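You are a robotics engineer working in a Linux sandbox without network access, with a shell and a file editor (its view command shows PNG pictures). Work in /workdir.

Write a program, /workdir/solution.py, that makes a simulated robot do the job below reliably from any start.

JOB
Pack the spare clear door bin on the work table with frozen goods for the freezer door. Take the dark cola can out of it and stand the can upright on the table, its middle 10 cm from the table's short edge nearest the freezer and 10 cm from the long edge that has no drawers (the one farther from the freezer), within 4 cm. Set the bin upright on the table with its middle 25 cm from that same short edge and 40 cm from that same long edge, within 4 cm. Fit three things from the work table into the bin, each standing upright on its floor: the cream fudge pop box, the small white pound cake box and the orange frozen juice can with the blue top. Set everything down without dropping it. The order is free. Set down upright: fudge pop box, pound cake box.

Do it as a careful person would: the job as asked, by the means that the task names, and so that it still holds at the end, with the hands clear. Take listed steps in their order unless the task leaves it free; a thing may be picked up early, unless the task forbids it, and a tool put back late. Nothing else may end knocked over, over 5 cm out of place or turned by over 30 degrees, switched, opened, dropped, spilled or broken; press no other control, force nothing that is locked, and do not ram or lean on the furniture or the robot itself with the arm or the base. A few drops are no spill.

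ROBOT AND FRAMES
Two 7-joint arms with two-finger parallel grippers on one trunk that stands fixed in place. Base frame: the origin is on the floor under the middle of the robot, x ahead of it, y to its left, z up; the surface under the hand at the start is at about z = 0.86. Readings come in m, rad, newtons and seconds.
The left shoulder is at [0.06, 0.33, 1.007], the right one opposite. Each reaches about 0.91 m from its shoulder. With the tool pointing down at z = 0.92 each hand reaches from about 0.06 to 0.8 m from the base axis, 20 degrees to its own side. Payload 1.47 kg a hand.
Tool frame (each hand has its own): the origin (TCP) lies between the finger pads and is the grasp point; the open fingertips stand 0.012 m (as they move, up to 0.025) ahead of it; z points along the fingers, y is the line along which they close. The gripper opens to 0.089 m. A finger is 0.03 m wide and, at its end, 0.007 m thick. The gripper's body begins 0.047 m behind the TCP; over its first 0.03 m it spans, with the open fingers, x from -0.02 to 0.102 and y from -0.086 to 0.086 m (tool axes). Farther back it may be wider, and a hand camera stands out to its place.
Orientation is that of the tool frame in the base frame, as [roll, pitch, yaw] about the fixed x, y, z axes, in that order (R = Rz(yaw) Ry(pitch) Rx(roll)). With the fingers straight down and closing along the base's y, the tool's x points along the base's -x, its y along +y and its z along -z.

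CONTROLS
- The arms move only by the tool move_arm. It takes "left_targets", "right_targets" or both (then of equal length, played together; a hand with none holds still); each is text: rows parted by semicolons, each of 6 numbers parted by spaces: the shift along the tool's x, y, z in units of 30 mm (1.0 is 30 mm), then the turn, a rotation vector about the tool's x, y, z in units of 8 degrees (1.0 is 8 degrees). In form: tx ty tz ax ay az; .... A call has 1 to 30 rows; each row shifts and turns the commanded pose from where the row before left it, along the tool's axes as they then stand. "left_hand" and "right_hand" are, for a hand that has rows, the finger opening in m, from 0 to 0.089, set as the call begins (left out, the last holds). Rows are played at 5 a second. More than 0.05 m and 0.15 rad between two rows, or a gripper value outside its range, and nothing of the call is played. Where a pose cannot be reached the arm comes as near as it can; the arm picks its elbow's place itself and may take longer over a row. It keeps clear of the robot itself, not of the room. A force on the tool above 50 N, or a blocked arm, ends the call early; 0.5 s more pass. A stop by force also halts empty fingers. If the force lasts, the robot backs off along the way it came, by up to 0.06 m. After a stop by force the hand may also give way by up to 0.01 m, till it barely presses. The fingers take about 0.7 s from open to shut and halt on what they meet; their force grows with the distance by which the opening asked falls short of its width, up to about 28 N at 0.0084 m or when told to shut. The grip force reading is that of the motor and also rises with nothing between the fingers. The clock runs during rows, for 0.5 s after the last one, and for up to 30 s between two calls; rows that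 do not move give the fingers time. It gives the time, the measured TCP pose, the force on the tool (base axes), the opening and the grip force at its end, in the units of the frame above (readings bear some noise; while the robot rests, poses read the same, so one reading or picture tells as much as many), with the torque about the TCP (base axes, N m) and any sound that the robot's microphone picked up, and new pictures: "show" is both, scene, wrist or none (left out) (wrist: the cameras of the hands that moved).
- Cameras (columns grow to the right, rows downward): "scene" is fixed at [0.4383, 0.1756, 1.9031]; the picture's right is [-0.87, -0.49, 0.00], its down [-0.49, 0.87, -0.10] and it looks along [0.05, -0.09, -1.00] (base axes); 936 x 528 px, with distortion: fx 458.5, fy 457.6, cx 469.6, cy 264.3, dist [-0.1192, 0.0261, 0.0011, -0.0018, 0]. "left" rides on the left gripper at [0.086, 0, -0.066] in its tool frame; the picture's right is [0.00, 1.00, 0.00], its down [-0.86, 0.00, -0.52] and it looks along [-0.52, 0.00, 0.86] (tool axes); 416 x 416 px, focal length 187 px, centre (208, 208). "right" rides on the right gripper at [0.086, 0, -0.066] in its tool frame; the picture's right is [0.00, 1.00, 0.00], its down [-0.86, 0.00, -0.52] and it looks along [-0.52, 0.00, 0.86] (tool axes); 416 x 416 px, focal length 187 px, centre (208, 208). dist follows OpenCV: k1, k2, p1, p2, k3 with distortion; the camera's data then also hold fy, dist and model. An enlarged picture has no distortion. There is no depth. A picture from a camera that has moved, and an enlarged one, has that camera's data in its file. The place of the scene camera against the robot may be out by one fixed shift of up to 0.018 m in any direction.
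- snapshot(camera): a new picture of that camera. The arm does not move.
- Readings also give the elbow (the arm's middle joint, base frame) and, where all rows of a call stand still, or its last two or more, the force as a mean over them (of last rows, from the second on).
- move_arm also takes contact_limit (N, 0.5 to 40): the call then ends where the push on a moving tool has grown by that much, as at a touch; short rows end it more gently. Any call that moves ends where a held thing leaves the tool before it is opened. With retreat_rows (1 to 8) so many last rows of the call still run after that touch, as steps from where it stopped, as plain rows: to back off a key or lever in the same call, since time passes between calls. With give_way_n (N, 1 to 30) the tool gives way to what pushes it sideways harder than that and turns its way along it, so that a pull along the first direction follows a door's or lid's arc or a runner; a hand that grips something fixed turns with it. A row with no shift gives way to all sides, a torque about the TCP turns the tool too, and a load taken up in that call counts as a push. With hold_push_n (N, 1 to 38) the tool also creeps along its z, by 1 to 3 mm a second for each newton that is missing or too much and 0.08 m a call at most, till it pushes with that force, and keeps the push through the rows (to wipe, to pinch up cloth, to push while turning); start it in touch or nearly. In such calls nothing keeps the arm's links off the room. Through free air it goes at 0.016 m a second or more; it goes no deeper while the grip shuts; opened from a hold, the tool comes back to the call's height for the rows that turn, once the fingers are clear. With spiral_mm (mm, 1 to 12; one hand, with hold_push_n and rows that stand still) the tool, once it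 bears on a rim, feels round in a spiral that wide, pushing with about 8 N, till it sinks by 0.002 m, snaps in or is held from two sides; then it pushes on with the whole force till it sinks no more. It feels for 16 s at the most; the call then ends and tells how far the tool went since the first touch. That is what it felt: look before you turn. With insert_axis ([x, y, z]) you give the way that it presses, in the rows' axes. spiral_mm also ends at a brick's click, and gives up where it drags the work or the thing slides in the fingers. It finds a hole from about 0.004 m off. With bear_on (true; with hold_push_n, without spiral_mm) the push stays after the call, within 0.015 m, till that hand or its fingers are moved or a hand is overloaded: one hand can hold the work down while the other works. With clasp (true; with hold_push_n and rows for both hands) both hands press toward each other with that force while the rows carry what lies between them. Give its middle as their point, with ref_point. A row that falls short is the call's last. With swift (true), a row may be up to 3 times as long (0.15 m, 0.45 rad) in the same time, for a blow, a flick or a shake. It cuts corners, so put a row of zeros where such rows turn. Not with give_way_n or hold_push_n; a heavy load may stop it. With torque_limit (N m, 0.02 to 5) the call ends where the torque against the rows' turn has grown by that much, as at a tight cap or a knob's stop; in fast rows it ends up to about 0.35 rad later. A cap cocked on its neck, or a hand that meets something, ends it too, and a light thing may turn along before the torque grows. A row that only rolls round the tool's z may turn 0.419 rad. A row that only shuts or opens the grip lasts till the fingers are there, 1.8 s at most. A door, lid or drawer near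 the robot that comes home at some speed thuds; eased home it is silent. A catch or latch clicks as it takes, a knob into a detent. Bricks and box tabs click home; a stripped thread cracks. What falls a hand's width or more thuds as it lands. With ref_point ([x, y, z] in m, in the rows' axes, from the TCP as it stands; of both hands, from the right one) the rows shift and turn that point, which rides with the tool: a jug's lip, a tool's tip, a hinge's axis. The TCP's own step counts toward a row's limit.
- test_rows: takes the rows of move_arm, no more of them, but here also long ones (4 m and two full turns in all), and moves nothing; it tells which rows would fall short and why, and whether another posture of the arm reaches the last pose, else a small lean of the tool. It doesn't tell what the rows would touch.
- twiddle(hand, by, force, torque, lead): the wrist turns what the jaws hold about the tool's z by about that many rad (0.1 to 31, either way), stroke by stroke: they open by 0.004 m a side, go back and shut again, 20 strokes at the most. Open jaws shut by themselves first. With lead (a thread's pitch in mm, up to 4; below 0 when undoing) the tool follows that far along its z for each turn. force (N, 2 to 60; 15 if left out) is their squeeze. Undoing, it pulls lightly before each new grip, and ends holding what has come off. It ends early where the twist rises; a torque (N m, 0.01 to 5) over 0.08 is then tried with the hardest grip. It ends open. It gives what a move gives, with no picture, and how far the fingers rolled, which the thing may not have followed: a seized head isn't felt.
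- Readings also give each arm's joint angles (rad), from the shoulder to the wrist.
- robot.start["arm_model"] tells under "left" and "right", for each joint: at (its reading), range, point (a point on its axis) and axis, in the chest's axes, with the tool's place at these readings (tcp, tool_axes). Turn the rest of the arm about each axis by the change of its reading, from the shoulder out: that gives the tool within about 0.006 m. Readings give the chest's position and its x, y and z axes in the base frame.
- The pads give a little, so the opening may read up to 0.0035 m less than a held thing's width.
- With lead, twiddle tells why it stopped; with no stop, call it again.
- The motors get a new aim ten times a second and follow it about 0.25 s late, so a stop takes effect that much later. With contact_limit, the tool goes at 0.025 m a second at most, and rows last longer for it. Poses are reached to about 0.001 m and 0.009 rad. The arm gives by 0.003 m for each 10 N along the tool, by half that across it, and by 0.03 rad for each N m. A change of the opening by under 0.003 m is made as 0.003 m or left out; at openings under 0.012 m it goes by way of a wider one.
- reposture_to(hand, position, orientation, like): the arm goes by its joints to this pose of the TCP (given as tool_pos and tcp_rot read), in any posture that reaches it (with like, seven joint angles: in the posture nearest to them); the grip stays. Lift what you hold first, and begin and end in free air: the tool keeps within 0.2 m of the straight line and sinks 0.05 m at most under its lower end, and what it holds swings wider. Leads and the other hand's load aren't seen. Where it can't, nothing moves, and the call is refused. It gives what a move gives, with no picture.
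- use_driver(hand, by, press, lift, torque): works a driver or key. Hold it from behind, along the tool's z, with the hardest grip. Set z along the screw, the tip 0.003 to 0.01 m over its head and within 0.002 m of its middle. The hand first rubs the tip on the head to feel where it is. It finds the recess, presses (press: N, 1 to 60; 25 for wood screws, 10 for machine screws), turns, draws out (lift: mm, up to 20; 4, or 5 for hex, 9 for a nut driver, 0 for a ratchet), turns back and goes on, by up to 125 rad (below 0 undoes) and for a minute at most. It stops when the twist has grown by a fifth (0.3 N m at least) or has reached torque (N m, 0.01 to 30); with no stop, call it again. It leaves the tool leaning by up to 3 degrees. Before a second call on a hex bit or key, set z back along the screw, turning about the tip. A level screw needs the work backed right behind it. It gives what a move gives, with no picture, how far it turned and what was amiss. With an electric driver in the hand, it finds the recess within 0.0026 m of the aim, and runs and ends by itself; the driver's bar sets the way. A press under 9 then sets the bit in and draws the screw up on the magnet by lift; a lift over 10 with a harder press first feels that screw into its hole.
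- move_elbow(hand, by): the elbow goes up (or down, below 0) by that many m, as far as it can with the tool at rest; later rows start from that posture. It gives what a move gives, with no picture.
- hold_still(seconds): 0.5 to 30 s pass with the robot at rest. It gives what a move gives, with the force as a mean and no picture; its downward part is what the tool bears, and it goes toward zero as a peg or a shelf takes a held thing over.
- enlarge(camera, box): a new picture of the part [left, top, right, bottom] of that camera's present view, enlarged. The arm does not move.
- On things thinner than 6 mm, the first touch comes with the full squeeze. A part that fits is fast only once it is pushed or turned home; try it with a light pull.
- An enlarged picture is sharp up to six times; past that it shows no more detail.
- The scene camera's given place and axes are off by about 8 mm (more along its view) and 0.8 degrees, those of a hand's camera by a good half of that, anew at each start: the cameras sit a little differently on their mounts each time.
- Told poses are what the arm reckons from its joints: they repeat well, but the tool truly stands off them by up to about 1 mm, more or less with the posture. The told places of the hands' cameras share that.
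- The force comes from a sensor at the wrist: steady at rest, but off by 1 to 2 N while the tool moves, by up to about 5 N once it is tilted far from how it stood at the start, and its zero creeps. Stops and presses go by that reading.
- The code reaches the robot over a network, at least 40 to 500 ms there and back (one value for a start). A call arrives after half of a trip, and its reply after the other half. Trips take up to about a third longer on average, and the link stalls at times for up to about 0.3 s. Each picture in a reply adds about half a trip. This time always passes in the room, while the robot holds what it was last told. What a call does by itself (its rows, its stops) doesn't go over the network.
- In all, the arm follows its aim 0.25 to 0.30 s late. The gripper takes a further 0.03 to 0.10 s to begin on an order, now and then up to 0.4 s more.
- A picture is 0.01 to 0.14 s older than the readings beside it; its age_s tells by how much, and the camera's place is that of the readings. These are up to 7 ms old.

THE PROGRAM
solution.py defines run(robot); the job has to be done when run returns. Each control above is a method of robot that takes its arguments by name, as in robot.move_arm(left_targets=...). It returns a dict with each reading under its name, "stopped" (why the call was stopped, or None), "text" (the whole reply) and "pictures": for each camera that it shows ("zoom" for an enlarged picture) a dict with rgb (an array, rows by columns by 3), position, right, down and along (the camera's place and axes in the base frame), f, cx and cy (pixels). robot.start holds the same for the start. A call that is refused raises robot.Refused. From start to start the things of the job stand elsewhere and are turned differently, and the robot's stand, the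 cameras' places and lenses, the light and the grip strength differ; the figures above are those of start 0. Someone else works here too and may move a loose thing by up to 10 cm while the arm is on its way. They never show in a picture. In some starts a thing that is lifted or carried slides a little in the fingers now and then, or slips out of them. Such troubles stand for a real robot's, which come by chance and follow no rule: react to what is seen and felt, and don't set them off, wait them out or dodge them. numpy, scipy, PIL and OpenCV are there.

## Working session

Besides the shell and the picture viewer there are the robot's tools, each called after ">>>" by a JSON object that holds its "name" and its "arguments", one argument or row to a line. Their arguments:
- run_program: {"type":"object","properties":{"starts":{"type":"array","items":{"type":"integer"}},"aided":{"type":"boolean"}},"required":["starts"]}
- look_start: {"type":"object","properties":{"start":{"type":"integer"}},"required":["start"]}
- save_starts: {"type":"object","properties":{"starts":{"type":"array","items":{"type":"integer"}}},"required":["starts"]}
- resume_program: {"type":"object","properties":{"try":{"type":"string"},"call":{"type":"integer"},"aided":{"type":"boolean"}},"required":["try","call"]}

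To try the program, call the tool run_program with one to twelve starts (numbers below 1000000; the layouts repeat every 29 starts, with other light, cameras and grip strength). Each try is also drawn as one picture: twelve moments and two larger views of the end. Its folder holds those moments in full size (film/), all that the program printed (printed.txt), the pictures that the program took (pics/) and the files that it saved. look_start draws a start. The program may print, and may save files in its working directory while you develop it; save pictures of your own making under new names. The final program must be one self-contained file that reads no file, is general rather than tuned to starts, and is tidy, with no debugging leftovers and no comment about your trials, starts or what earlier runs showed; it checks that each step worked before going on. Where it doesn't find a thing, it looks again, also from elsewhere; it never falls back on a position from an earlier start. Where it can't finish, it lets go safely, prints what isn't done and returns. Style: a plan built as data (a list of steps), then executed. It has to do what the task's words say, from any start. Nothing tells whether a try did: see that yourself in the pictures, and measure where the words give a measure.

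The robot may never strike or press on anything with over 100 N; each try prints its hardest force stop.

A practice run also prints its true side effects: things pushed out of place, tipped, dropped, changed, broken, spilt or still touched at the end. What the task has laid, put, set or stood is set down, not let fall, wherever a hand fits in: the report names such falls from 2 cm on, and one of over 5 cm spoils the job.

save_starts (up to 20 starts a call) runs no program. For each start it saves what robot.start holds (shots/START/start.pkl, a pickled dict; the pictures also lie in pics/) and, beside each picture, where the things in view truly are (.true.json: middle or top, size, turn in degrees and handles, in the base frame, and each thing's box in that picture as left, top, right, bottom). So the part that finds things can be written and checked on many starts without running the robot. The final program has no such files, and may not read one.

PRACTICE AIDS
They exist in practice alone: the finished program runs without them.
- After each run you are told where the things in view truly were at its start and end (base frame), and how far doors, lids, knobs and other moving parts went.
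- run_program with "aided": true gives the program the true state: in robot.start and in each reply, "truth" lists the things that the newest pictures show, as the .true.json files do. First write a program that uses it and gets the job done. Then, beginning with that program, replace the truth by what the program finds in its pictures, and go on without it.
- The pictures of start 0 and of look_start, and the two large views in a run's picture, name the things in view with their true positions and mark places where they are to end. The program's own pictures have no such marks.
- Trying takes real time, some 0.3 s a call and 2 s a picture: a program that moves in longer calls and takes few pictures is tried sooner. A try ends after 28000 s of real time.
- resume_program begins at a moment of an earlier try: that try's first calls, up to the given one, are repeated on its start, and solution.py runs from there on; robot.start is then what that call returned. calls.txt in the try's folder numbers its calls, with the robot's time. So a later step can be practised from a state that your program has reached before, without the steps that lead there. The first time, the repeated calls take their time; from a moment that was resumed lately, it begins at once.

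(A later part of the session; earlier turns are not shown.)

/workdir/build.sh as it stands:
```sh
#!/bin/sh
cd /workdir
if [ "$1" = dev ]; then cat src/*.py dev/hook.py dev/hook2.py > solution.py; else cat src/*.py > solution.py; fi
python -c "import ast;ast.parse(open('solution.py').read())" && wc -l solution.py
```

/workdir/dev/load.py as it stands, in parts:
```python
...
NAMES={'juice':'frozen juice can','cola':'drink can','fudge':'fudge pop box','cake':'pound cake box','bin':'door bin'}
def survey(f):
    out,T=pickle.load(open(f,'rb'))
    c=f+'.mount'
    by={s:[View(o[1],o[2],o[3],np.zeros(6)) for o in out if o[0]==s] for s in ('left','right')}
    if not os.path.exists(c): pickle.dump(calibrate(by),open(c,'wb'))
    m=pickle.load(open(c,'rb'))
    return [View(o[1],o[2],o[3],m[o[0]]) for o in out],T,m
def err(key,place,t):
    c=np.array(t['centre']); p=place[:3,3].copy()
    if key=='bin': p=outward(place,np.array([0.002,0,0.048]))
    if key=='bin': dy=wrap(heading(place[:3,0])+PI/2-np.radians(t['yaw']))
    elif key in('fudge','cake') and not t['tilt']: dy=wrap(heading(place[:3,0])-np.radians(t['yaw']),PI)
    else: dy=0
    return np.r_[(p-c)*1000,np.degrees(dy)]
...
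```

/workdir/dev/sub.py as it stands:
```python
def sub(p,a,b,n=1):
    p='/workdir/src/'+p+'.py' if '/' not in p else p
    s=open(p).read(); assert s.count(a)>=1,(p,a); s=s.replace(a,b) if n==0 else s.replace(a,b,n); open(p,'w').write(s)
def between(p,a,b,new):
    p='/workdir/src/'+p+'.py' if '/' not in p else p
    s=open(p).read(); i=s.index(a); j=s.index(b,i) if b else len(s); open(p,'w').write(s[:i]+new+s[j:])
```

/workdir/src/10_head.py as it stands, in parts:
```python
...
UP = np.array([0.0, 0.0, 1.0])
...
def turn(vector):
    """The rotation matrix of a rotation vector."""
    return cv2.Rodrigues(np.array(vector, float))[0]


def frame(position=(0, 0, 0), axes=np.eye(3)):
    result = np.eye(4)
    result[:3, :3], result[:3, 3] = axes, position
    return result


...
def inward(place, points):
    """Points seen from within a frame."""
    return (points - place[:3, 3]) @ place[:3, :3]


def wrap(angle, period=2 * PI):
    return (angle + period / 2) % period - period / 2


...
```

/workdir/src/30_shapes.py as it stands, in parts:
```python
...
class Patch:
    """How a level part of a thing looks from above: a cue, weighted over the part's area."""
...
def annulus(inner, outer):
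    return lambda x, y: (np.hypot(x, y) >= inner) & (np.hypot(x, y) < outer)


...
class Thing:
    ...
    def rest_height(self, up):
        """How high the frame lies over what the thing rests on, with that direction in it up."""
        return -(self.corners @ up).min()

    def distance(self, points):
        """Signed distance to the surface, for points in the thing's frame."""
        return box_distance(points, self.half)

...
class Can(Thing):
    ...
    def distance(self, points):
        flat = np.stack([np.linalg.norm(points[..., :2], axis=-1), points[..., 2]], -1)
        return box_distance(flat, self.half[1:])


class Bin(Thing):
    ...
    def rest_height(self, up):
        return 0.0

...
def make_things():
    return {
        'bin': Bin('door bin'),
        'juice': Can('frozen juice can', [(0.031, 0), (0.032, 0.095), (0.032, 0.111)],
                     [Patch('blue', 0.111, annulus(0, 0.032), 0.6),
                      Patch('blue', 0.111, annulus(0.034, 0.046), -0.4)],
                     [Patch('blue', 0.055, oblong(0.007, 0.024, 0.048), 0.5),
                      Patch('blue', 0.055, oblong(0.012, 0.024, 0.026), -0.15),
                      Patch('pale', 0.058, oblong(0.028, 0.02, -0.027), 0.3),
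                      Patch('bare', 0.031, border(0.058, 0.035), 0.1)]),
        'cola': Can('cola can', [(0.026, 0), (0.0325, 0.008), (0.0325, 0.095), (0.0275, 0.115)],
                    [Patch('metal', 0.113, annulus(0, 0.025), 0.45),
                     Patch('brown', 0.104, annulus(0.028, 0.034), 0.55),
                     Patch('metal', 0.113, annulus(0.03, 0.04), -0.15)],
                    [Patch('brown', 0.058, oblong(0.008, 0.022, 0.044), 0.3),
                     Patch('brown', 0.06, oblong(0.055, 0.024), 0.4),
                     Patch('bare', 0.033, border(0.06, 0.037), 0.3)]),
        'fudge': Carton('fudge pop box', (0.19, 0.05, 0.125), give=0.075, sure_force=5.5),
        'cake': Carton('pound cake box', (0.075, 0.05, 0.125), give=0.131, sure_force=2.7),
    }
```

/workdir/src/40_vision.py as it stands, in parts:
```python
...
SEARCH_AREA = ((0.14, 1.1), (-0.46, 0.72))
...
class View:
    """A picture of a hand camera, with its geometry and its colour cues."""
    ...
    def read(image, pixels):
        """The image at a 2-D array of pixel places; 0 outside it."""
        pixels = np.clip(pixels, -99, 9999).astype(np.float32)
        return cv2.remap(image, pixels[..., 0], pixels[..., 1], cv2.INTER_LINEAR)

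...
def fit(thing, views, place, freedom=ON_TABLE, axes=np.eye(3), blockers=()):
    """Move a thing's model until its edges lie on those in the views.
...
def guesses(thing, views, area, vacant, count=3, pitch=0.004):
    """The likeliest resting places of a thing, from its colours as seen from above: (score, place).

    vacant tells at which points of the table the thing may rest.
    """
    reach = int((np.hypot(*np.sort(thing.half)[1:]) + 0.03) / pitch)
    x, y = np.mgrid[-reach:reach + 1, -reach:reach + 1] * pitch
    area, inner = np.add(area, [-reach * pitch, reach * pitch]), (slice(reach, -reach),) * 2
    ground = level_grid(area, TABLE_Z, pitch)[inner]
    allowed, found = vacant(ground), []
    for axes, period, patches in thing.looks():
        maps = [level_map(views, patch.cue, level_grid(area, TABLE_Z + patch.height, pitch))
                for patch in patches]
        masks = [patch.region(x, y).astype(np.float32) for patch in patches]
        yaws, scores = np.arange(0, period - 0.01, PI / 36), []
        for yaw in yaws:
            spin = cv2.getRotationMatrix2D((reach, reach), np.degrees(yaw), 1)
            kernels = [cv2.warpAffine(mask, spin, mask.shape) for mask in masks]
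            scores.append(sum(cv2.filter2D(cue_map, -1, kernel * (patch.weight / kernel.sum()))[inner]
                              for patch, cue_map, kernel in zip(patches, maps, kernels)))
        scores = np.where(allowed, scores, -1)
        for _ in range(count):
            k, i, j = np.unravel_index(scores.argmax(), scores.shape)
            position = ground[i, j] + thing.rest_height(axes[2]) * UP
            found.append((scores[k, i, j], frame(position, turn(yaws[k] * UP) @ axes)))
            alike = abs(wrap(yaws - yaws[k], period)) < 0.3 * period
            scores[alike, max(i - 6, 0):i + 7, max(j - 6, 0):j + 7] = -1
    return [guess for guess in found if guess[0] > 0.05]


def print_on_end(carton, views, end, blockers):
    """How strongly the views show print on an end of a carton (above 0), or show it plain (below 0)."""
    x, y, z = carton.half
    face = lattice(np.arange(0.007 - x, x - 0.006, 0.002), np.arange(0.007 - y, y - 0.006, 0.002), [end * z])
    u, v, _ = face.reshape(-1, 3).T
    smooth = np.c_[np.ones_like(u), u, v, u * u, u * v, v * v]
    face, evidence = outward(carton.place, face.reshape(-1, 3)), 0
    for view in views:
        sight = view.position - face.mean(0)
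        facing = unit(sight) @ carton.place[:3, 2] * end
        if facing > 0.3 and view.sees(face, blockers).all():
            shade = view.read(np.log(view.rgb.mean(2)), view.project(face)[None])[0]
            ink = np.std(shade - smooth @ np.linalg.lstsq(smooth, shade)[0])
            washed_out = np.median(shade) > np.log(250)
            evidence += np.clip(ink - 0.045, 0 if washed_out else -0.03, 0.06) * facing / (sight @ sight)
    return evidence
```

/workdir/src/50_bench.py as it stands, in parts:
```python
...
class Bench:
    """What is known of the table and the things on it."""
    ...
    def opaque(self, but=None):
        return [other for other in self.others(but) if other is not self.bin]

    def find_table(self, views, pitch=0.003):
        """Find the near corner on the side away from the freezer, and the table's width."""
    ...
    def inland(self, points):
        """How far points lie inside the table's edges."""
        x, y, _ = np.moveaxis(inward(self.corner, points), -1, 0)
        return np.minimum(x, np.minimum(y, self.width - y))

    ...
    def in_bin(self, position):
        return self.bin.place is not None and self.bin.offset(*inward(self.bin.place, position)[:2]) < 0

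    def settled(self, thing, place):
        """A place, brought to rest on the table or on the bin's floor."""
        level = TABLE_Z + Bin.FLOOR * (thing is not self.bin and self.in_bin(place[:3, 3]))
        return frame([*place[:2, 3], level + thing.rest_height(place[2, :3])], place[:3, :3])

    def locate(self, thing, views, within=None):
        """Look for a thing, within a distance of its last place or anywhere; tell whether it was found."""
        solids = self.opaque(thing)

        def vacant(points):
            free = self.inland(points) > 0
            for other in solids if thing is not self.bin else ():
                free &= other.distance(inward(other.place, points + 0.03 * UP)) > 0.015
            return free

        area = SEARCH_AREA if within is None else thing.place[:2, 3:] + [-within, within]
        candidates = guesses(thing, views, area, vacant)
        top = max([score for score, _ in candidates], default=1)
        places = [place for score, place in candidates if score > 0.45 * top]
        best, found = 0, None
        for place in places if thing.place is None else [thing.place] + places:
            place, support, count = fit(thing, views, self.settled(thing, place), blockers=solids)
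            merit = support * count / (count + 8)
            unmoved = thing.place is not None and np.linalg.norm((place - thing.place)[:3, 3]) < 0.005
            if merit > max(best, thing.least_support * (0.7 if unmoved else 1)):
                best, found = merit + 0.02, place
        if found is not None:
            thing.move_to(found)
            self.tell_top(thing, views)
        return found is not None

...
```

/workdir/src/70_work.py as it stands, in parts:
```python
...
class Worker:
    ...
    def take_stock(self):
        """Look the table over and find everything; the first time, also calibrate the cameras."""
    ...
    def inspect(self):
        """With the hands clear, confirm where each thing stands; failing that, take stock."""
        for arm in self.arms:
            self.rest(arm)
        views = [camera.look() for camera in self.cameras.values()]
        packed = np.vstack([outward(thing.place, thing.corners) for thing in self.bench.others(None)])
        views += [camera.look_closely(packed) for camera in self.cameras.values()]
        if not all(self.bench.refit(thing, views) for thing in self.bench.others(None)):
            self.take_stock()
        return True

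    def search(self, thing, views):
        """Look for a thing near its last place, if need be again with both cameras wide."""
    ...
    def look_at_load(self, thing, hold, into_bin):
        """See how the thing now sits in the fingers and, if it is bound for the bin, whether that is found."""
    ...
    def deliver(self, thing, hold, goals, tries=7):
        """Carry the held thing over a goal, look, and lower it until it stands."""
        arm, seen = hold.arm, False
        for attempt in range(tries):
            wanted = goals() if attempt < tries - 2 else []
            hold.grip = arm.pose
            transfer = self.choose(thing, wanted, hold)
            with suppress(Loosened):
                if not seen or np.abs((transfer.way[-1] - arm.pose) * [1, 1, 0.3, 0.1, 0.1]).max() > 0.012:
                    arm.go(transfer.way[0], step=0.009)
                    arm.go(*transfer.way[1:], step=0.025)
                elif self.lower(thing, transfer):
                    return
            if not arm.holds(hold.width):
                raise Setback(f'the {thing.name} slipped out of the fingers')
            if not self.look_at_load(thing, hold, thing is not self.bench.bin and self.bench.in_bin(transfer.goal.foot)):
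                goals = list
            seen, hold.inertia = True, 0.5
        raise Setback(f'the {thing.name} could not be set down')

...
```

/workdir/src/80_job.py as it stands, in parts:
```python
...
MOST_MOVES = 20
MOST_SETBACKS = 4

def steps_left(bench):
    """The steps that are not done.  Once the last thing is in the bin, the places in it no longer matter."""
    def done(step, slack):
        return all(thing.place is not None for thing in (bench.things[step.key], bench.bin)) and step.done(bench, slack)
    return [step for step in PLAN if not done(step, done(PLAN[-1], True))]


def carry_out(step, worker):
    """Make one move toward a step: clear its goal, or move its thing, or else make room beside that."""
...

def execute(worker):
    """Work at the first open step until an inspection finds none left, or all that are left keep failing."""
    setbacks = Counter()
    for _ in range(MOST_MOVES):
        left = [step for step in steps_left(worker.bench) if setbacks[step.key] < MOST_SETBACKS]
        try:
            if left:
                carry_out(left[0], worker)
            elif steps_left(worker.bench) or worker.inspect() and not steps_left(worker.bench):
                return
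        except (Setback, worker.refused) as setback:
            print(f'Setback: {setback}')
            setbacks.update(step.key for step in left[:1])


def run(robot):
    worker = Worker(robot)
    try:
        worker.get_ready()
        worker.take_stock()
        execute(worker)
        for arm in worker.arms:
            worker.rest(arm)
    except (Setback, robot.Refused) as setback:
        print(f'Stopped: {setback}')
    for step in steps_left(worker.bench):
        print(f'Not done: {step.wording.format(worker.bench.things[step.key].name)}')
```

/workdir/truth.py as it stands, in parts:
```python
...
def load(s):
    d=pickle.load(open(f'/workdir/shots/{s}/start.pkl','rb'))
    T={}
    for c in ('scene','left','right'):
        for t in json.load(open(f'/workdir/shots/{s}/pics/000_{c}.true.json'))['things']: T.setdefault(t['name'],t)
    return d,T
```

```bash
cd /workdir && cat > dev/cands.py <<'EOF'
import sys; sys.path.insert(0,'/workdir')
exec(open('/workdir/dev/load.py').read())
from multiprocessing import Pool
def one(f):
    if f.endswith('survey.pkl'):
        views,T,_=survey(f); T={t['name']:t for t in T} if isinstance(T,list) else T
    else:
        V=pickle.load(open(f,'rb'))
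        if not V or len(V[0]['views'])<10: return ''
        views=[View(*v) for v in V[0]['views']]; T=V[0]['truth']
    b=Bench(); b.find_table(views); out=f.split('/')[-2]
    for k,th in b.things.items():
        if NAMES[k] not in T: continue
        solids=b.opaque(th)
        def vacant(points):
            free = b.inland(points) > 0
            for other in solids if th is not b.bin else ():
                free &= other.distance(inward(other.place, points + 0.03 * UP)) > 0.015
            return free
        good,bad=[],[]
        for s,p in guesses(th,views,SEARCH_AREA,vacant):
            q,su,c=fit(th,views,b.settled(th,p),blockers=solids); m=su*c/(c+8)
            e=err(k,q,T[NAMES[k]])
            (good if np.abs(e[:3]).max()<6 and abs(e[3])<4 else bad).append((m,s))
        b.locate(th,views)
        e=99 if th.place is None else np.abs(err(k,th.place,T[NAMES[k]])).max()
        out+=' | %s %s %s e%.0f'%(k[:2],'%.2f/%.2f'%max(good) if good else 'NONE','%.2f/%.2f'%max(bad) if bad else '-',e)
    return out
fs=sorted(sum([glob.glob(a) for a in sys.argv[1:]],[]))
with Pool(2) as p:
    for o in p.imap(one,fs):
        if o: print(o,flush=True)
EOF
python - <<'EOF'
exec(open('/workdir/dev/sub.py').read())
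sub('40_vision',"""        scores = np.where(allowed, scores, -1)
        for _ in range(count):
            k, i, j = np.unravel_index(scores.argmax(), scores.shape)
            position = ground[i, j] + thing.rest_height(axes[2]) * UP
            found.append((scores[k, i, j], frame(position, turn(yaws[k] * UP) @ axes)))
""","""        scores = np.where(allowed, scores, -1)
        least = max(0.45 * scores.max(), 0.03)
        while scores.max() > least and len(found) < 99:
            k, i, j = np.unravel_index(scores.argmax(), scores.shape)
            position = ground[i, j] + thing.rest_height(axes[2]) * UP
            found.append((scores[k, i, j], frame(position, turn(yaws[k] * UP) @ axes)))
""") if 0 else None
sub('50_bench',"""        candidates = guesses(thing, views, area, vacant)
        top = max([score for score, _ in candidates], default=1)
        places = [place for score, place in candidates if score > 0.45 * top]
""","""        places = [place for score, place in guesses(thing, views, area, vacant)]
""")
sub('40_vision',"if guess[0] > 0.05]","if guess[0] > 0.0]")
EOF
OMP_NUM_THREADS=1 python dev/cands.py 'runs/*/views.pkl' 'runs/*/survey.pkl'
```

```text
009_start0 | bi 0.45/0.51 0.22/0.21 e0 | ju 0.72/0.96 0.12/0.63 e1 | co 0.75/0.29 0.20/0.18 e1 | fu 0.77/0.83 0.54/0.64 e1 | ca 0.79/0.60 0.53/0.37 e1
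010_start1 | bi 0.53/0.39 0.20/0.18 e2 | ju 0.74/0.91 0.16/0.16 e1 | co 0.63/0.26 0.27/0.49 e1 | fu 0.74/0.73 0.48/0.56 e1 | ca 0.78/0.71 0.29/0.54 e1
010_start10 | bi 0.41/0.49 0.20/0.21 e1 | ju 0.68/0.86 0.29/0.44 e1 | co 0.65/0.29 0.28/0.51 e2 | fu 0.74/0.60 0.37/0.46 e3 | ca 0.82/0.65 0.48/0.45 e1
010_start16 | bi 0.57/0.39 0.24/0.23 e2 | ju 0.77/0.79 0.25/0.31 e1 | co 0.65/0.31 0.36/0.39 e2 | fu 0.81/0.85 0.47/0.64 e2 | ca 0.83/0.67 0.44/0.41 e1
010_start2 | bi 0.42/0.37 0.13/0.21 e1 | ju 0.77/0.93 0.21/0.38 e1 | co 0.74/0.40 0.29/0.47 e1 | fu 0.64/0.73 0.35/0.56 e1 | ca 0.83/0.43 0.21/0.34 e1
010_start26 | bi 0.55/0.34 0.17/0.10 e0 | ju 0.80/0.86 0.29/0.40 e1 | co 0.65/0.32 0.32/0.44 e1 | fu 0.89/0.63 0.59/0.50 e0 | ca 0.85/0.67 0.39/0.43 e1
010_start4 | bi 0.49/0.48 0.25/0.17 e1 | ju 0.73/0.94 0.26/0.37 e1 | co 0.74/0.32 0.27/0.15 e1 | fu 0.82/0.75 0.45/0.63 e1 | ca 0.79/0.72 0.44/0.49 e2
010_start5 | bi 0.55/0.37 0.16/0.16 e1 | ju 0.83/0.95 0.18/0.50 e1 | co 0.65/0.31 0.32/0.08 e1 | fu 0.87/0.73 0.46/0.55 e1 | ca 0.84/0.53 0.26/0.46 e2
010_start6 | bi 0.39/0.47 0.17/0.16 e1 | ju 0.71/0.62 0.32/0.43 e1 | co 0.69/0.29 0.30/0.16 e1 | fu 0.77/0.75 0.49/0.56 e2 | ca 0.73/0.65 0.46/0.39 e1
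010_start7 | bi 0.43/0.51 0.20/0.20 e0 | ju 0.81/0.91 0.26/0.42 e0 | co 0.70/0.29 0.26/0.39 e1 | fu 0.87/0.78 0.49/0.67 e1 | ca 0.81/0.58 0.30/0.56 e1
012_start0 | bi 0.46/0.51 0.23/0.23 e1 | ju 0.77/0.94 0.20/0.12 e1 | co 0.75/0.27 0.28/0.03 e1 | fu 0.78/0.79 0.52/0.63 e1 | ca 0.84/0.57 0.44/0.36 e1
016_start0 | bi 0.45/0.50 0.22/0.23 e1 | ju 0.74/0.94 0.20/0.12 e1 | co 0.74/0.28 0.29/0.04 e1 | fu 0.80/0.80 0.53/0.63 e1 | ca 0.84/0.57 0.47/0.36 e1
017_start0 | bi 0.46/0.51 0.25/0.23 e1 | ju 0.76/0.94 0.20/0.12 e1 | co 0.75/0.27 0.20/0.03 e1 | fu 0.80/0.79 0.53/0.62 e1 | ca 0.84/0.57 0.55/0.38 e1
018_start1 | bi 0.49/0.35 0.17/0.09 e2 | ju 0.75/0.92 0.19/0.15 e0 | co 0.67/0.25 0.28/0.53 e1 | fu 0.79/0.69 0.43/0.54 e1 | ca 0.80/0.67 0.27/0.49 e1
018_start4 | bi 0.46/0.47 0.23/0.19 e1 | ju 0.78/0.93 0.14/0.14 e2 | co 0.74/0.30 0.37/0.07 e1 | fu 0.82/0.70 0.43/0.58 e1 | ca 0.80/0.65 0.48/0.44 e2
018_start5 | bi 0.47/0.37 0.13/0.11 e2 | ju 0.84/0.94 0.18/0.36 e1 | co 0.68/0.29 0.23/0.13 e1 | fu 0.87/0.72 0.46/0.55 e1 | ca 0.84/0.52 0.23/0.45 e1
018_start6 | bi 0.42/0.48 0.21/0.18 e1 | ju 0.75/0.57 0.13/0.09 e1 | co 0.71/0.28 0.24/0.13 e1 | fu 0.76/0.76 0.47/0.58 e1 | ca 0.81/0.61 0.39/0.43 e1
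020_start6 | bi 0.42/0.49 0.21/0.19 e1 | ju 0.75/0.58 0.19/0.09 e1 | co 0.72/0.27 0.27/0.15 e1 | fu 0.73/0.75 0.44/0.57 e2 | ca 0.82/0.61 0.37/0.43 e1
022_start1 | bi 0.49/0.37 0.14/0.11 e2 | ju 0.77/0.91 0.16/0.14 e1 | co 0.68/0.24 0.30/0.50 e1 | fu 0.80/0.67 0.47/0.52 e1 | ca 0.80/0.67 0.26/0.42 e1
022_start2 | bi 0.44/0.37 0.09/0.18 e2 | ju 0.77/0.92 0.20/0.18 e0 | co 0.73/0.37 0.20/0.39 e1 | fu 0.74/0.74 0.44/0.57 e1 | ca 0.86/0.41 0.20/0.30 e2
022_start3 | bi 0.45/0.43 0.19/0.18 e1 | ju 0.82/0.86 0.39/0.30 e0 | co 0.77/0.34 0.29/0.20 e1 | fu 0.84/0.63 0.59/0.47 e0 | ca 0.86/0.74 0.32/0.47 e1
022_start4 | bi 0.47/0.48 0.23/0.20 e1 | ju 0.77/0.93 0.14/0.13 e1 | co 0.75/0.31 0.33/0.04 e1 | fu 0.83/0.70 0.44/0.54 e1 | ca 0.82/0.66 0.48/0.45 e2
022_start5 | bi 0.46/0.38 0.28/0.09 e1 | ju 0.84/0.94 0.19/0.14 e1 | co 0.67/0.28 0.25/0.12 e2 | fu 0.88/0.69 0.44/0.53 e0 | ca 0.82/0.51 0.31/0.43 e2
022_start7 | bi 0.42/0.52 0.22/0.23 e1 | ju 0.83/0.90 0.17/0.13 e0 | co 0.71/0.26 0.19/0.25 e1 | fu 0.88/0.77 0.48/0.66 e0 | ca 0.84/0.61 0.25/0.46 e1
024_start10 | bi 0.42/0.51 0.21/0.23 e1 | ju 0.80/0.86 0.17/0.15 e1 | co 0.65/0.27 0.25/0.35 e1 | fu 0.74/0.60 0.35/0.44 e3 | ca 0.88/0.68 0.48/0.39 e1
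024_start11 | bi 0.43/0.40 0.16/0.14 e1 | ju 0.78/0.96 0.21/0.17 e1 | co 0.69/0.29 0.25/0.17 e1 | fu 0.83/0.77 0.52/0.61 e1 | ca 0.88/0.71 0.33/0.49 e1
024_start12 | bi 0.42/0.47 0.20/0.17 e0 | ju 0.73/0.89 0.17/0.14 e1 | co 0.70/0.27 0.28/0.25 e1 | fu 0.77/0.68 0.49/0.57 e1 | ca 0.83/0.59 0.35/0.45 e1
024_start13 | bi 0.46/0.49 0.24/0.21 e2 | ju 0.81/0.88 0.22/0.14 e1 | co 0.77/0.33 0.28/0.23 e1 | fu 0.77/0.77 0.53/0.60 e1 | ca 0.86/0.62 0.34/0.41 e1
024_start14 | bi 0.45/0.50 0.23/0.19 e1 | ju 0.77/0.88 0.17/0.13 e1 | co 0.67/0.27 0.31/0.31 e1 | fu 0.76/0.74 0.45/0.57 e1 | ca 0.81/0.66 0.25/0.46 e1
024_start15 | bi 0.44/0.42 0.19/0.15 e1 | ju 0.83/0.90 0.26/0.07 e1 | co 0.68/0.24 0.28/0.34 e1 | fu 0.82/0.79 0.52/0.60 e1 | ca 0.79/0.53 0.28/0.44 e2
024_start8 | bi 0.49/0.31 0.23/0.14 e0 | ju 0.80/0.91 0.29/0.20 e1 | co 0.71/0.35 0.35/0.13 e1 | fu 0.79/0.68 0.45/0.50 e0 | ca 0.85/0.45 0.35/0.48 e2
024_start9 | bi 0.43/0.37 0.14/0.16 e2 | ju 0.78/0.90 0.27/0.30 e1 | co 0.69/0.24 0.33/0.41 e1 | fu 0.79/0.81 0.45/0.62 e1 | ca 0.83/0.45 0.26/0.44 e2
025_start16 | bi 0.51/0.40 0.11/0.16 e2 | ju 0.82/0.81 0.20/0.15 e1 | co 0.69/0.30 0.34/0.20 e2 | fu 0.85/0.81 0.52/0.60 e2 | ca 0.81/0.66 0.43/0.38 e1
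025_start17 | bi 0.44/0.50 0.22/0.21 e0 | ju 0.82/0.90 0.17/0.16 e1 | co 0.74/0.30 0.30/0.26 e1 | fu 0.87/0.74 0.46/0.58 e1 | ca 0.88/0.78 0.29/0.37 e0
025_start18 | bi 0.49/0.40 0.19/0.14 e1 | ju 0.79/0.92 0.12/0.16 e1 | co 0.68/0.32 0.26/0.41 e1 | fu 0.85/0.79 0.46/0.60 e0 | ca 0.91/0.60 0.29/0.34 e1
025_start19 | bi 0.40/0.47 0.22/0.21 e2 | ju 0.74/0.92 0.20/0.16 e1 | co 0.70/0.21 0.29/0.41 e1 | fu 0.81/0.71 0.49/0.57 e0 | ca 0.78/0.68 0.26/0.79 e1
025_start20 | bi 0.40/0.50 0.23/0.24 e1 | ju 0.78/0.92 0.17/0.14 e1 | co 0.64/0.12 0.29/0.16 e1 | fu 0.81/0.71 0.51/0.54 e0 | ca 0.87/0.75 0.35/0.59 e1
025_start21 | bi 0.43/0.39 0.16/0.13 e3 | ju 0.75/0.94 0.14/0.27 e1 | co 0.69/0.21 0.32/0.17 e2 | fu 0.84/0.71 0.46/0.55 e1 | ca 0.83/0.62 0.36/0.37 e2
025_start22 | bi 0.41/0.50 0.22/0.20 e1 | ju 0.73/0.89 0.16/0.08 e1 | co 0.69/0.28 0.27/0.08 e1 | fu 0.82/0.76 0.47/0.56 e1 | ca 0.82/0.68 0.23/0.48 e0
```

```bash
cd /workdir && python - <<'EOF'
exec(open('/workdir/dev/sub.py').read())
sub('30_shapes',"""[Patch('metal', 0.113, annulus(0, 0.025), 0.45),
                     Patch('brown', 0.104, annulus(0.028, 0.034), 0.55),
                     Patch('metal', 0.113, annulus(0.03, 0.04), -0.15)],""","""[Patch('metal', 0.113, annulus(0, 0.025), 0.5),
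                     Patch('brown', 0.104, annulus(0.028, 0.034), 0.3),
                     Patch('metal', 0.113, annulus(0.03, 0.04), -0.25)],""")
EOF
OMP_NUM_THREADS=1 python dev/cands.py 'runs/02[245]*/views.pkl' | awk -F'|' '{print $1, $4}'
```

```text
022_start1   co 0.68/0.48 0.30/0.50 e1 
022_start2   co 0.73/0.56 0.20/0.39 e1 
022_start3   co 0.77/0.55 0.21/0.57 e1 
022_start4   co 0.75/0.53 0.33/0.04 e1 
022_start5   co 0.67/0.50 0.25/0.12 e2 
022_start7   co 0.70/0.49 0.27/0.28 e1 
024_start10   co 0.65/0.50 0.28/0.30 e1 
024_start11   co 0.69/0.51 0.24/0.47 e1 
024_start12   co 0.70/0.50 0.28/0.25 e1 
024_start13   co 0.77/0.54 0.28/0.23 e1 
024_start14   co 0.67/0.50 0.31/0.31 e1 
024_start15   co 0.66/0.48 0.28/0.34 e1 
024_start8   co 0.71/0.56 0.35/0.13 e1 
024_start9   co 0.69/0.47 0.33/0.41 e1 
025_start16   co 0.69/0.51 0.27/0.45 e2 
025_start17   co 0.74/0.52 0.30/0.26 e1 
025_start18   co 0.68/0.54 0.26/0.41 e1 
025_start19   co 0.70/0.44 0.29/0.41 e1 
025_start20   co 0.64/0.39 0.29/0.16 e1 
025_start21   co 0.69/0.46 0.32/0.17 e2 
025_start22   co 0.69/0.50 0.19/0.55 e1 
```

```bash
cd /workdir && python - <<'EOF'
exec(open('/workdir/dev/sub.py').read())
between('40_vision',"        scores = np.where(allowed, scores, -1)","def print_on_end",'''        scores = np.where(allowed, scores, -1)
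        least = max(0.45 * scores.max(), 0.03)
        for _ in range(count):
            k, i, j = np.unravel_index(scores.argmax(), scores.shape)
            if scores[k, i, j] > least:
                yield frame(ground[i, j] + thing.rest_height(axes[2]) * UP, turn(yaws[k] * UP) @ axes)
            alike = abs(wrap(yaws - yaws[k], period)) < 0.3 * period
            scores[alike, max(i - 6, 0):i + 7, max(j - 6, 0):j + 7] = -1


''')
sub('40_vision',"from its colours as seen from above: (score, place).","from its colours as seen from above.")
sub('40_vision',"    allowed, found = vacant(ground), []\n","    allowed = vacant(ground)\n")
sub('50_bench',"places = [place for score, place in guesses(thing, views, area, vacant)]","places = list(guesses(thing, views, area, vacant))")
between('80_job',"def execute(worker):","def run(robot):",'''def execute(worker):
    """Work at the first open step, until an inspection finds none left or a step keeps failing."""
    setbacks = Counter()
    for _ in range(MOST_MOVES):
        left = steps_left(worker.bench)
        try:
            if left:
                carry_out(left[0], worker)
            else:
                worker.inspect()
                if not steps_left(worker.bench):
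                    return
        except (Setback, worker.refused) as setback:
            print(f'Setback: {setback}')
            setbacks.update(step.key for step in left[:1])
            if MOST_SETBACKS in setbacks.values():
                return


''')
sub('70_work',"""            self.take_stock()
        return True

    def search""","""            self.take_stock()

    def search""")
sub('70_work',"""            if not self.look_at_load(thing, hold, thing is not self.bench.bin and self.bench.in_bin(transfer.goal.foot)):
                goals = list
""","""            into_bin = thing is not self.bench.bin and self.bench.in_bin(transfer.goal.foot)
            if not self.look_at_load(thing, hold, into_bin):
                goals = list
""")
sub('80_job','MOST_SETBACKS = 4','MOST_SETBACKS = 5')
EOF
sed -i 's/for s,p in guesses(th,views,SEARCH_AREA,vacant):/for p in guesses(th,views,SEARCH_AREA,vacant):\n            s=0/' dev/cands.py; ./build.sh dev
```

```text
1786 solution.py
```

>>> {"name": "run_program", "arguments": {
  "starts": [19,23,24,25,26,27,28,18,20,21],
  "aided": true
}}

```text
start 19: the program ran to its end; ended at 315 s after 189 calls; force stops 0; side effects: none; picture: runs/043_start19/film.png
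truly, at the start (base frame, m): drink can middle [0.56, 0.148, 0.921], turned 90.0 degrees; work table top [0.9, 0.1, 0.86], turned 90.0 degrees; door bin middle [0.562, 0.148, 0.908], turned 90.0 degrees; fudge pop box middle [0.585, -0.145, 0.922], turned -3.0 degrees; spare door bin top [0.56, 0.148, 0.863], turned 90.0 degrees; pound cake box middle [0.492, 0.447, 0.922], turned -168.0 degrees; frozen juice can middle [0.247, 0.338, 0.915], turned -174.0 degrees; chicken bite box middle [0.84, -0.142, 0.995], turned 176.0 degrees
truly, at the end (base frame, m): drink can middle [0.301, -0.201, 0.917], turned 89.0 degrees; work table top [0.9, 0.1, 0.86], turned 90.0 degrees; door bin middle [0.449, 0.098, 0.908], turned 90.0 degrees; fudge pop box middle [0.477, 0.107, 0.926], turned 90.0 degrees; spare door bin top [0.447, 0.098, 0.863], turned 90.0 degrees; pound cake box middle [0.414, 0.044, 0.926], turned -89.0 degrees; frozen juice can middle [0.415, 0.156, 0.919], turned -175.0 degrees
truly, parts that move: cloth drawer slides from 0 (shut) to 360 (open) mm: -0 at the start, -0 to -0 on the way, -0 at the end

start 23: the program ran to its end; ended at 366 s after 211 calls; force stops 0; side effects: none; picture: runs/043_start23/film.png
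truly, at the start (base frame, m): drink can middle [0.56, 0.16, 0.921], turned 90.0 degrees; work table top [0.9, 0.1, 0.86], turned 90.0 degrees; door bin middle [0.562, 0.16, 0.908], turned 90.0 degrees; fudge pop box middle [0.467, -0.183, 0.922], turned -152.0 degrees; spare door bin top [0.56, 0.16, 0.863], turned 90.0 degrees; pound cake box middle [0.365, 0.333, 0.922], turned 67.0 degrees; frozen juice can middle [0.339, 0.427, 0.915], turned -90.0 degrees
truly, at the end (base frame, m): drink can middle [0.301, -0.203, 0.917], turned 112.0 degrees; work table top [0.9, 0.1, 0.86], turned 90.0 degrees; door bin middle [0.45, 0.112, 0.908], turned 90.0 degrees; fudge pop box middle [0.478, 0.117, 0.926], turned -90.0 degrees; spare door bin top [0.448, 0.112, 0.863], turned 90.0 degrees; pound cake box middle [0.413, 0.055, 0.926], turned 90.0 degrees; frozen juice can middle [0.416, 0.169, 0.919], turned -45.0 degrees
truly, parts that move: cloth drawer slides from 0 (shut) to 360 (open) mm: -0 at the start, -0 to -0 on the way, -0 at the end

start 24: the program ran to its end; ended at 363 s after 217 calls; force stops 0; side effects: none; picture: runs/043_start24/film.png
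truly, at the start (base frame, m): drink can middle [0.61, 0.042, 0.921], turned 90.0 degrees; work table top [0.95, 0.1, 0.86], turned 90.0 degrees; door bin middle [0.612, 0.042, 0.908], turned 90.0 degrees; fudge pop box middle [0.681, -0.234, 0.922], turned -14.0 degrees; spare door bin top [0.61, 0.042, 0.863], turned 90.0 degrees; pound cake box middle [0.447, 0.44, 0.922], turned -96.0 degrees; frozen juice can middle [0.498, 0.349, 0.915], turned -179.0 degrees
truly, at the end (base frame, m): drink can middle [0.351, -0.201, 0.917], turned 91.0 degrees; work table top [0.95, 0.1, 0.86], turned 90.0 degrees; door bin middle [0.502, 0.098, 0.908], turned 91.0 degrees; fudge pop box middle [0.53, 0.101, 0.926], turned -89.0 degrees; spare door bin top [0.5, 0.098, 0.863], turned 91.0 degrees; pound cake box middle [0.468, 0.043, 0.926], turned -89.0 degrees; frozen juice can middle [0.468, 0.155, 0.919], turned -157.0 degrees
truly, parts that move: cloth drawer slides from 0 (shut) to 360 (open) mm: -0 at the start, -0 to -0 on the way, -0 at the end

start 25: the program ran to its end; ended at 336 s after 185 calls; force stops 0; side effects: none; picture: runs/043_start25/film.png
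truly, at the start (base frame, m): drink can middle [0.67, 0.1, 0.921], turned 90.0 degrees; work table top [0.95, 0.1, 0.86], turned 90.0 degrees; door bin middle [0.672, 0.1, 0.908], turned 90.0 degrees; fudge pop box middle [0.62, -0.215, 0.922], turned -32.0 degrees; spare door bin top [0.67, 0.1, 0.863], turned 90.0 degrees; pound cake box middle [0.772, 0.38, 0.922], turned -112.0 degrees; frozen juice can middle [0.316, 0.433, 0.915], turned 173.0 degrees
truly, at the end (base frame, m): drink can middle [0.351, -0.199, 0.917], turned 89.0 degrees; work table top [0.95, 0.1, 0.86], turned 90.0 degrees; door bin middle [0.502, 0.101, 0.908], turned 90.0 degrees; fudge pop box middle [0.529, 0.113, 0.926], turned 91.0 degrees; spare door bin top [0.499, 0.101, 0.863], turned 90.0 degrees; pound cake box middle [0.464, 0.049, 0.926], turned -90.0 degrees; frozen juice can middle [0.467, 0.16, 0.919], turned 173.0 degrees
truly, parts that move: cloth drawer slides from 0 (shut) to 360 (open) mm: -0 at the start, -0 to -0 on the way, -0 at the end

start 26: the program ran to its end; ended at 278 s after 168 calls; force stops 0; side effects: none; picture: runs/043_start26/film.png
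truly, at the start (base frame, m): drink can middle [0.706, 0.1, 0.921], turned 90.0 degrees; work table top [0.95, 0.1, 0.86], turned 90.0 degrees; door bin middle [0.708, 0.1, 0.908], turned 90.0 degrees; fudge pop box middle [0.605, -0.134, 0.922], turned -177.0 degrees; spare door bin top [0.706, 0.1, 0.863], turned 90.0 degrees; pound cake box middle [0.592, 0.323, 0.922], turned 85.0 degrees; frozen juice can middle [0.478, 0.316, 0.915], turned -178.0 degrees
truly, at the end (base frame, m): drink can middle [0.35, -0.198, 0.917], turned 46.0 degrees; work table top [0.95, 0.1, 0.86], turned 90.0 degrees; door bin middle [0.501, 0.102, 0.908], turned 90.0 degrees; fudge pop box middle [0.53, 0.109, 0.926], turned -90.0 degrees; spare door bin top [0.498, 0.102, 0.863], turned 90.0 degrees; pound cake box middle [0.465, 0.047, 0.926], turned 91.0 degrees; frozen juice can middle [0.466, 0.159, 0.919], turned -177.0 degrees
truly, parts that move: cloth drawer slides from 0 (shut) to 360 (open) mm: -0 at the start, -0 to -0 on the way, -0 at the end

start 27: the program ran to its end; ended at 386 s after 190 calls; force stops 0; side effects: none; picture: runs/043_start27/film.png
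truly, at the start (base frame, m): drink can middle [0.601, 0.1, 0.921], turned 90.0 degrees; work table top [0.9, 0.1, 0.86], turned 90.0 degrees; door bin middle [0.603, 0.1, 0.908], turned 90.0 degrees; fudge pop box middle [0.582, -0.157, 0.922], turned -61.0 degrees; spare door bin top [0.601, 0.1, 0.863], turned 90.0 degrees; pound cake box middle [0.72, 0.411, 0.922], turned -123.0 degrees; frozen juice can middle [0.254, 0.409, 0.915], turned -85.0 degrees
truly, at the end (base frame, m): drink can middle [0.301, -0.201, 0.917], turned 90.0 degrees; work table top [0.9, 0.1, 0.86], turned 90.0 degrees; door bin middle [0.452, 0.1, 0.908], turned 90.0 degrees; fudge pop box middle [0.48, 0.106, 0.926], turned -90.0 degrees; spare door bin top [0.449, 0.1, 0.863], turned 90.0 degrees; pound cake box middle [0.416, 0.045, 0.926], turned -91.0 degrees; frozen juice can middle [0.419, 0.157, 0.919], turned -85.0 degrees
truly, parts that move: cloth drawer slides from 0 (shut) to 360 (open) mm: -0 at the start, -0 to -0 on the way, -0 at the end

start 28: the program ran to its end; ended at 308 s after 183 calls; force stops 0; side effects: none; picture: runs/043_start28/film.png
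truly, at the start (base frame, m): drink can middle [0.61, 0.135, 0.921], turned 90.0 degrees; work table top [0.95, 0.1, 0.86], turned 90.0 degrees; door bin middle [0.612, 0.135, 0.908], turned 90.0 degrees; fudge pop box middle [0.6, -0.189, 0.922], turned -179.0 degrees; spare door bin top [0.61, 0.135, 0.863], turned 90.0 degrees; pound cake box middle [0.813, 0.332, 0.922], turned 61.0 degrees; frozen juice can middle [0.361, 0.472, 0.915], turned -178.0 degrees
truly, at the end (base frame, m): drink can middle [0.351, -0.198, 0.917], turned 156.0 degrees; work table top [0.95, 0.1, 0.86], turned 90.0 degrees; door bin middle [0.502, 0.099, 0.908], turned 90.0 degrees; fudge pop box middle [0.529, 0.11, 0.926], turned -89.0 degrees; pound cake box middle [0.466, 0.045, 0.926], turned 90.0 degrees; frozen juice can middle [0.468, 0.156, 0.919], turned -179.0 degrees
truly, parts that move: cloth drawer slides from 0 (shut) to 360 (open) mm: -0 at the start, -0 to -0 on the way, -0 at the end

start 18: the program ran to its end; ended at 345 s after 184 calls; force stops 0; side effects: none; picture: runs/043_start18/film.png
truly, at the start (base frame, m): drink can middle [0.617, 0.1, 0.921], turned 90.0 degrees; work table top [0.9, 0.1, 0.86], turned 90.0 degrees; door bin middle [0.619, 0.1, 0.908], turned 90.0 degrees; fudge pop box middle [0.527, -0.196, 0.922], turned 144.0 degrees; spare door bin top [0.617, 0.1, 0.863], turned 90.0 degrees; pound cake box middle [0.704, 0.418, 0.922], turned 155.0 degrees; frozen juice can middle [0.373, 0.406, 0.915], turned -161.0 degrees
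truly, at the end (base frame, m): drink can middle [0.3, -0.201, 0.917], turned 114.0 degrees; work table top [0.9, 0.1, 0.86], turned 90.0 degrees; door bin middle [0.45, 0.098, 0.908], turned 90.0 degrees; fudge pop box middle [0.479, 0.106, 0.926], turned -90.0 degrees; spare door bin top [0.448, 0.098, 0.863], turned 90.0 degrees; pound cake box middle [0.416, 0.043, 0.926], turned 90.0 degrees; frozen juice can middle [0.416, 0.154, 0.919], turned -161.0 degrees
truly, parts that move: cloth drawer slides from 0 (shut) to 360 (open) mm: -0 at the start, -0 to -0 on the way, -0 at the end

start 20: the program ran to its end; ended at 332 s after 169 calls; force stops 0; side effects: none; picture: runs/043_start20/film.png
truly, at the start (base frame, m): drink can middle [0.56, 0.204, 0.921], turned 90.0 degrees; work table top [0.9, 0.15, 0.86], turned 90.0 degrees; door bin middle [0.562, 0.204, 0.908], turned 90.0 degrees; fudge pop box middle [0.491, -0.114, 0.922], turned 101.0 degrees; spare door bin top [0.56, 0.204, 0.863], turned 90.0 degrees; pound cake box middle [0.475, 0.512, 0.922], turned 85.0 degrees; frozen juice can middle [0.352, 0.399, 0.915], turned 178.0 degrees; sorbet tub middle [-0.13, 0.81, 1.146], turned 100.0 degrees; sorbet lid middle [-0.13, 0.81, 1.189], turned 100.0 degrees; chicken bite box middle [0.84, -0.086, 0.995], turned 176.0 degrees
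truly, at the end (base frame, m): drink can middle [0.302, -0.15, 0.917], turned 91.0 degrees; work table top [0.9, 0.15, 0.86], turned 90.0 degrees; door bin middle [0.453, 0.151, 0.908], turned 90.0 degrees; fudge pop box middle [0.48, 0.156, 0.926], turned 91.0 degrees; spare door bin top [0.45, 0.151, 0.863], turned 90.0 degrees; pound cake box middle [0.417, 0.097, 0.926], turned 90.0 degrees; frozen juice can middle [0.418, 0.209, 0.919], turned 178.0 degrees
truly, parts that move: cloth drawer slides from 0 (shut) to 360 (open) mm: -0 at the start, -0 to -0 on the way, -0 at the end

start 21: the program ran to its end; ended at 299 s after 168 calls; force stops 0; side effects: none; picture: runs/043_start21/film.png
truly, at the start (base frame, m): drink can middle [0.644, 0.2, 0.921], turned 90.0 degrees; work table top [0.9, 0.2, 0.86], turned 90.0 degrees; door bin middle [0.646, 0.2, 0.908], turned 90.0 degrees; fudge pop box middle [0.604, -0.088, 0.922], turned -13.0 degrees; spare door bin top [0.644, 0.2, 0.863], turned 90.0 degrees; pound cake box middle [0.775, 0.567, 0.922], turned 143.0 degrees; frozen juice can middle [0.297, 0.399, 0.915], turned -95.0 degrees
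truly, at the end (base frame, m): drink can middle [0.302, -0.098, 0.917], turned 90.0 degrees; work table top [0.9, 0.2, 0.86], turned 90.0 degrees; door bin middle [0.451, 0.201, 0.908], turned 91.0 degrees; fudge pop box middle [0.477, 0.203, 0.926], turned -90.0 degrees; spare door bin top [0.449, 0.201, 0.863], turned 91.0 degrees; pound cake box middle [0.416, 0.145, 0.926], turned 91.0 degrees; frozen juice can middle [0.417, 0.259, 0.919], turned -94.0 degrees
```

```bash
cd /workdir; python dev/odd.py '043*'; grep -h TEST runs/043*/log.txt | awk '{print $4,$7,$9,$11}' | tr '\n' ';'
```

```text
== 043_start18
116 226.8 touch [0.4 0.4 5.2] [-0.5 0.1 -1.5]
pound 2.5N 1 0.12;pound 3.1N 1 0.00;fudge 7.5N 0 0.00;pound 2.6N 1 0.10;pound 3.3N 1 0.00;fudge 7.8N 1 0.00;pound 3.1N 1 0.00;fudge 11.8N 0 0.00;pound 3.2N 1 0.00;fudge 11.5N 1 0.00;pound 2.4N 6 0.13;pound 3.2N 1 0.00;fudge 7.7N 0 0.00;pound 1.7N 11 0.25;pound 3.2N 1 0.00;fudge 9.6N 0 0.00;fudge 8.6N 1 0.00;pound 2.0N 0 0.21;pound 3.1N 2 0.00;fudge 9.3N 0 0.00;pound 3.0N 0 0.00;fudge 9.9N 1 0.00;pound 2.7N 3 0.09;pound 2.9N -1 0.00;fudge 6.9N 2 0.00;pound 2.7N -1 0.09;pound 3.2N 1 0.00;fudge 7.7N 1 0.00;Traceback (most recent call last):
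  File "/workdir/dev/odd.py", line 19, in <module>
    if np.abs(np.array(re.search(r'slid \[([^\]]*)\]',l)[1].split(),float)).max()>5 or abs(float(re.search(r'(-?\d+) deg',l)[1]))>3: show=True
                       ~~~~~~~~~~~~~~~~~~~~~~~~~~~~~~~~~^^^
TypeError: 'NoneType' object is not subscriptable
```

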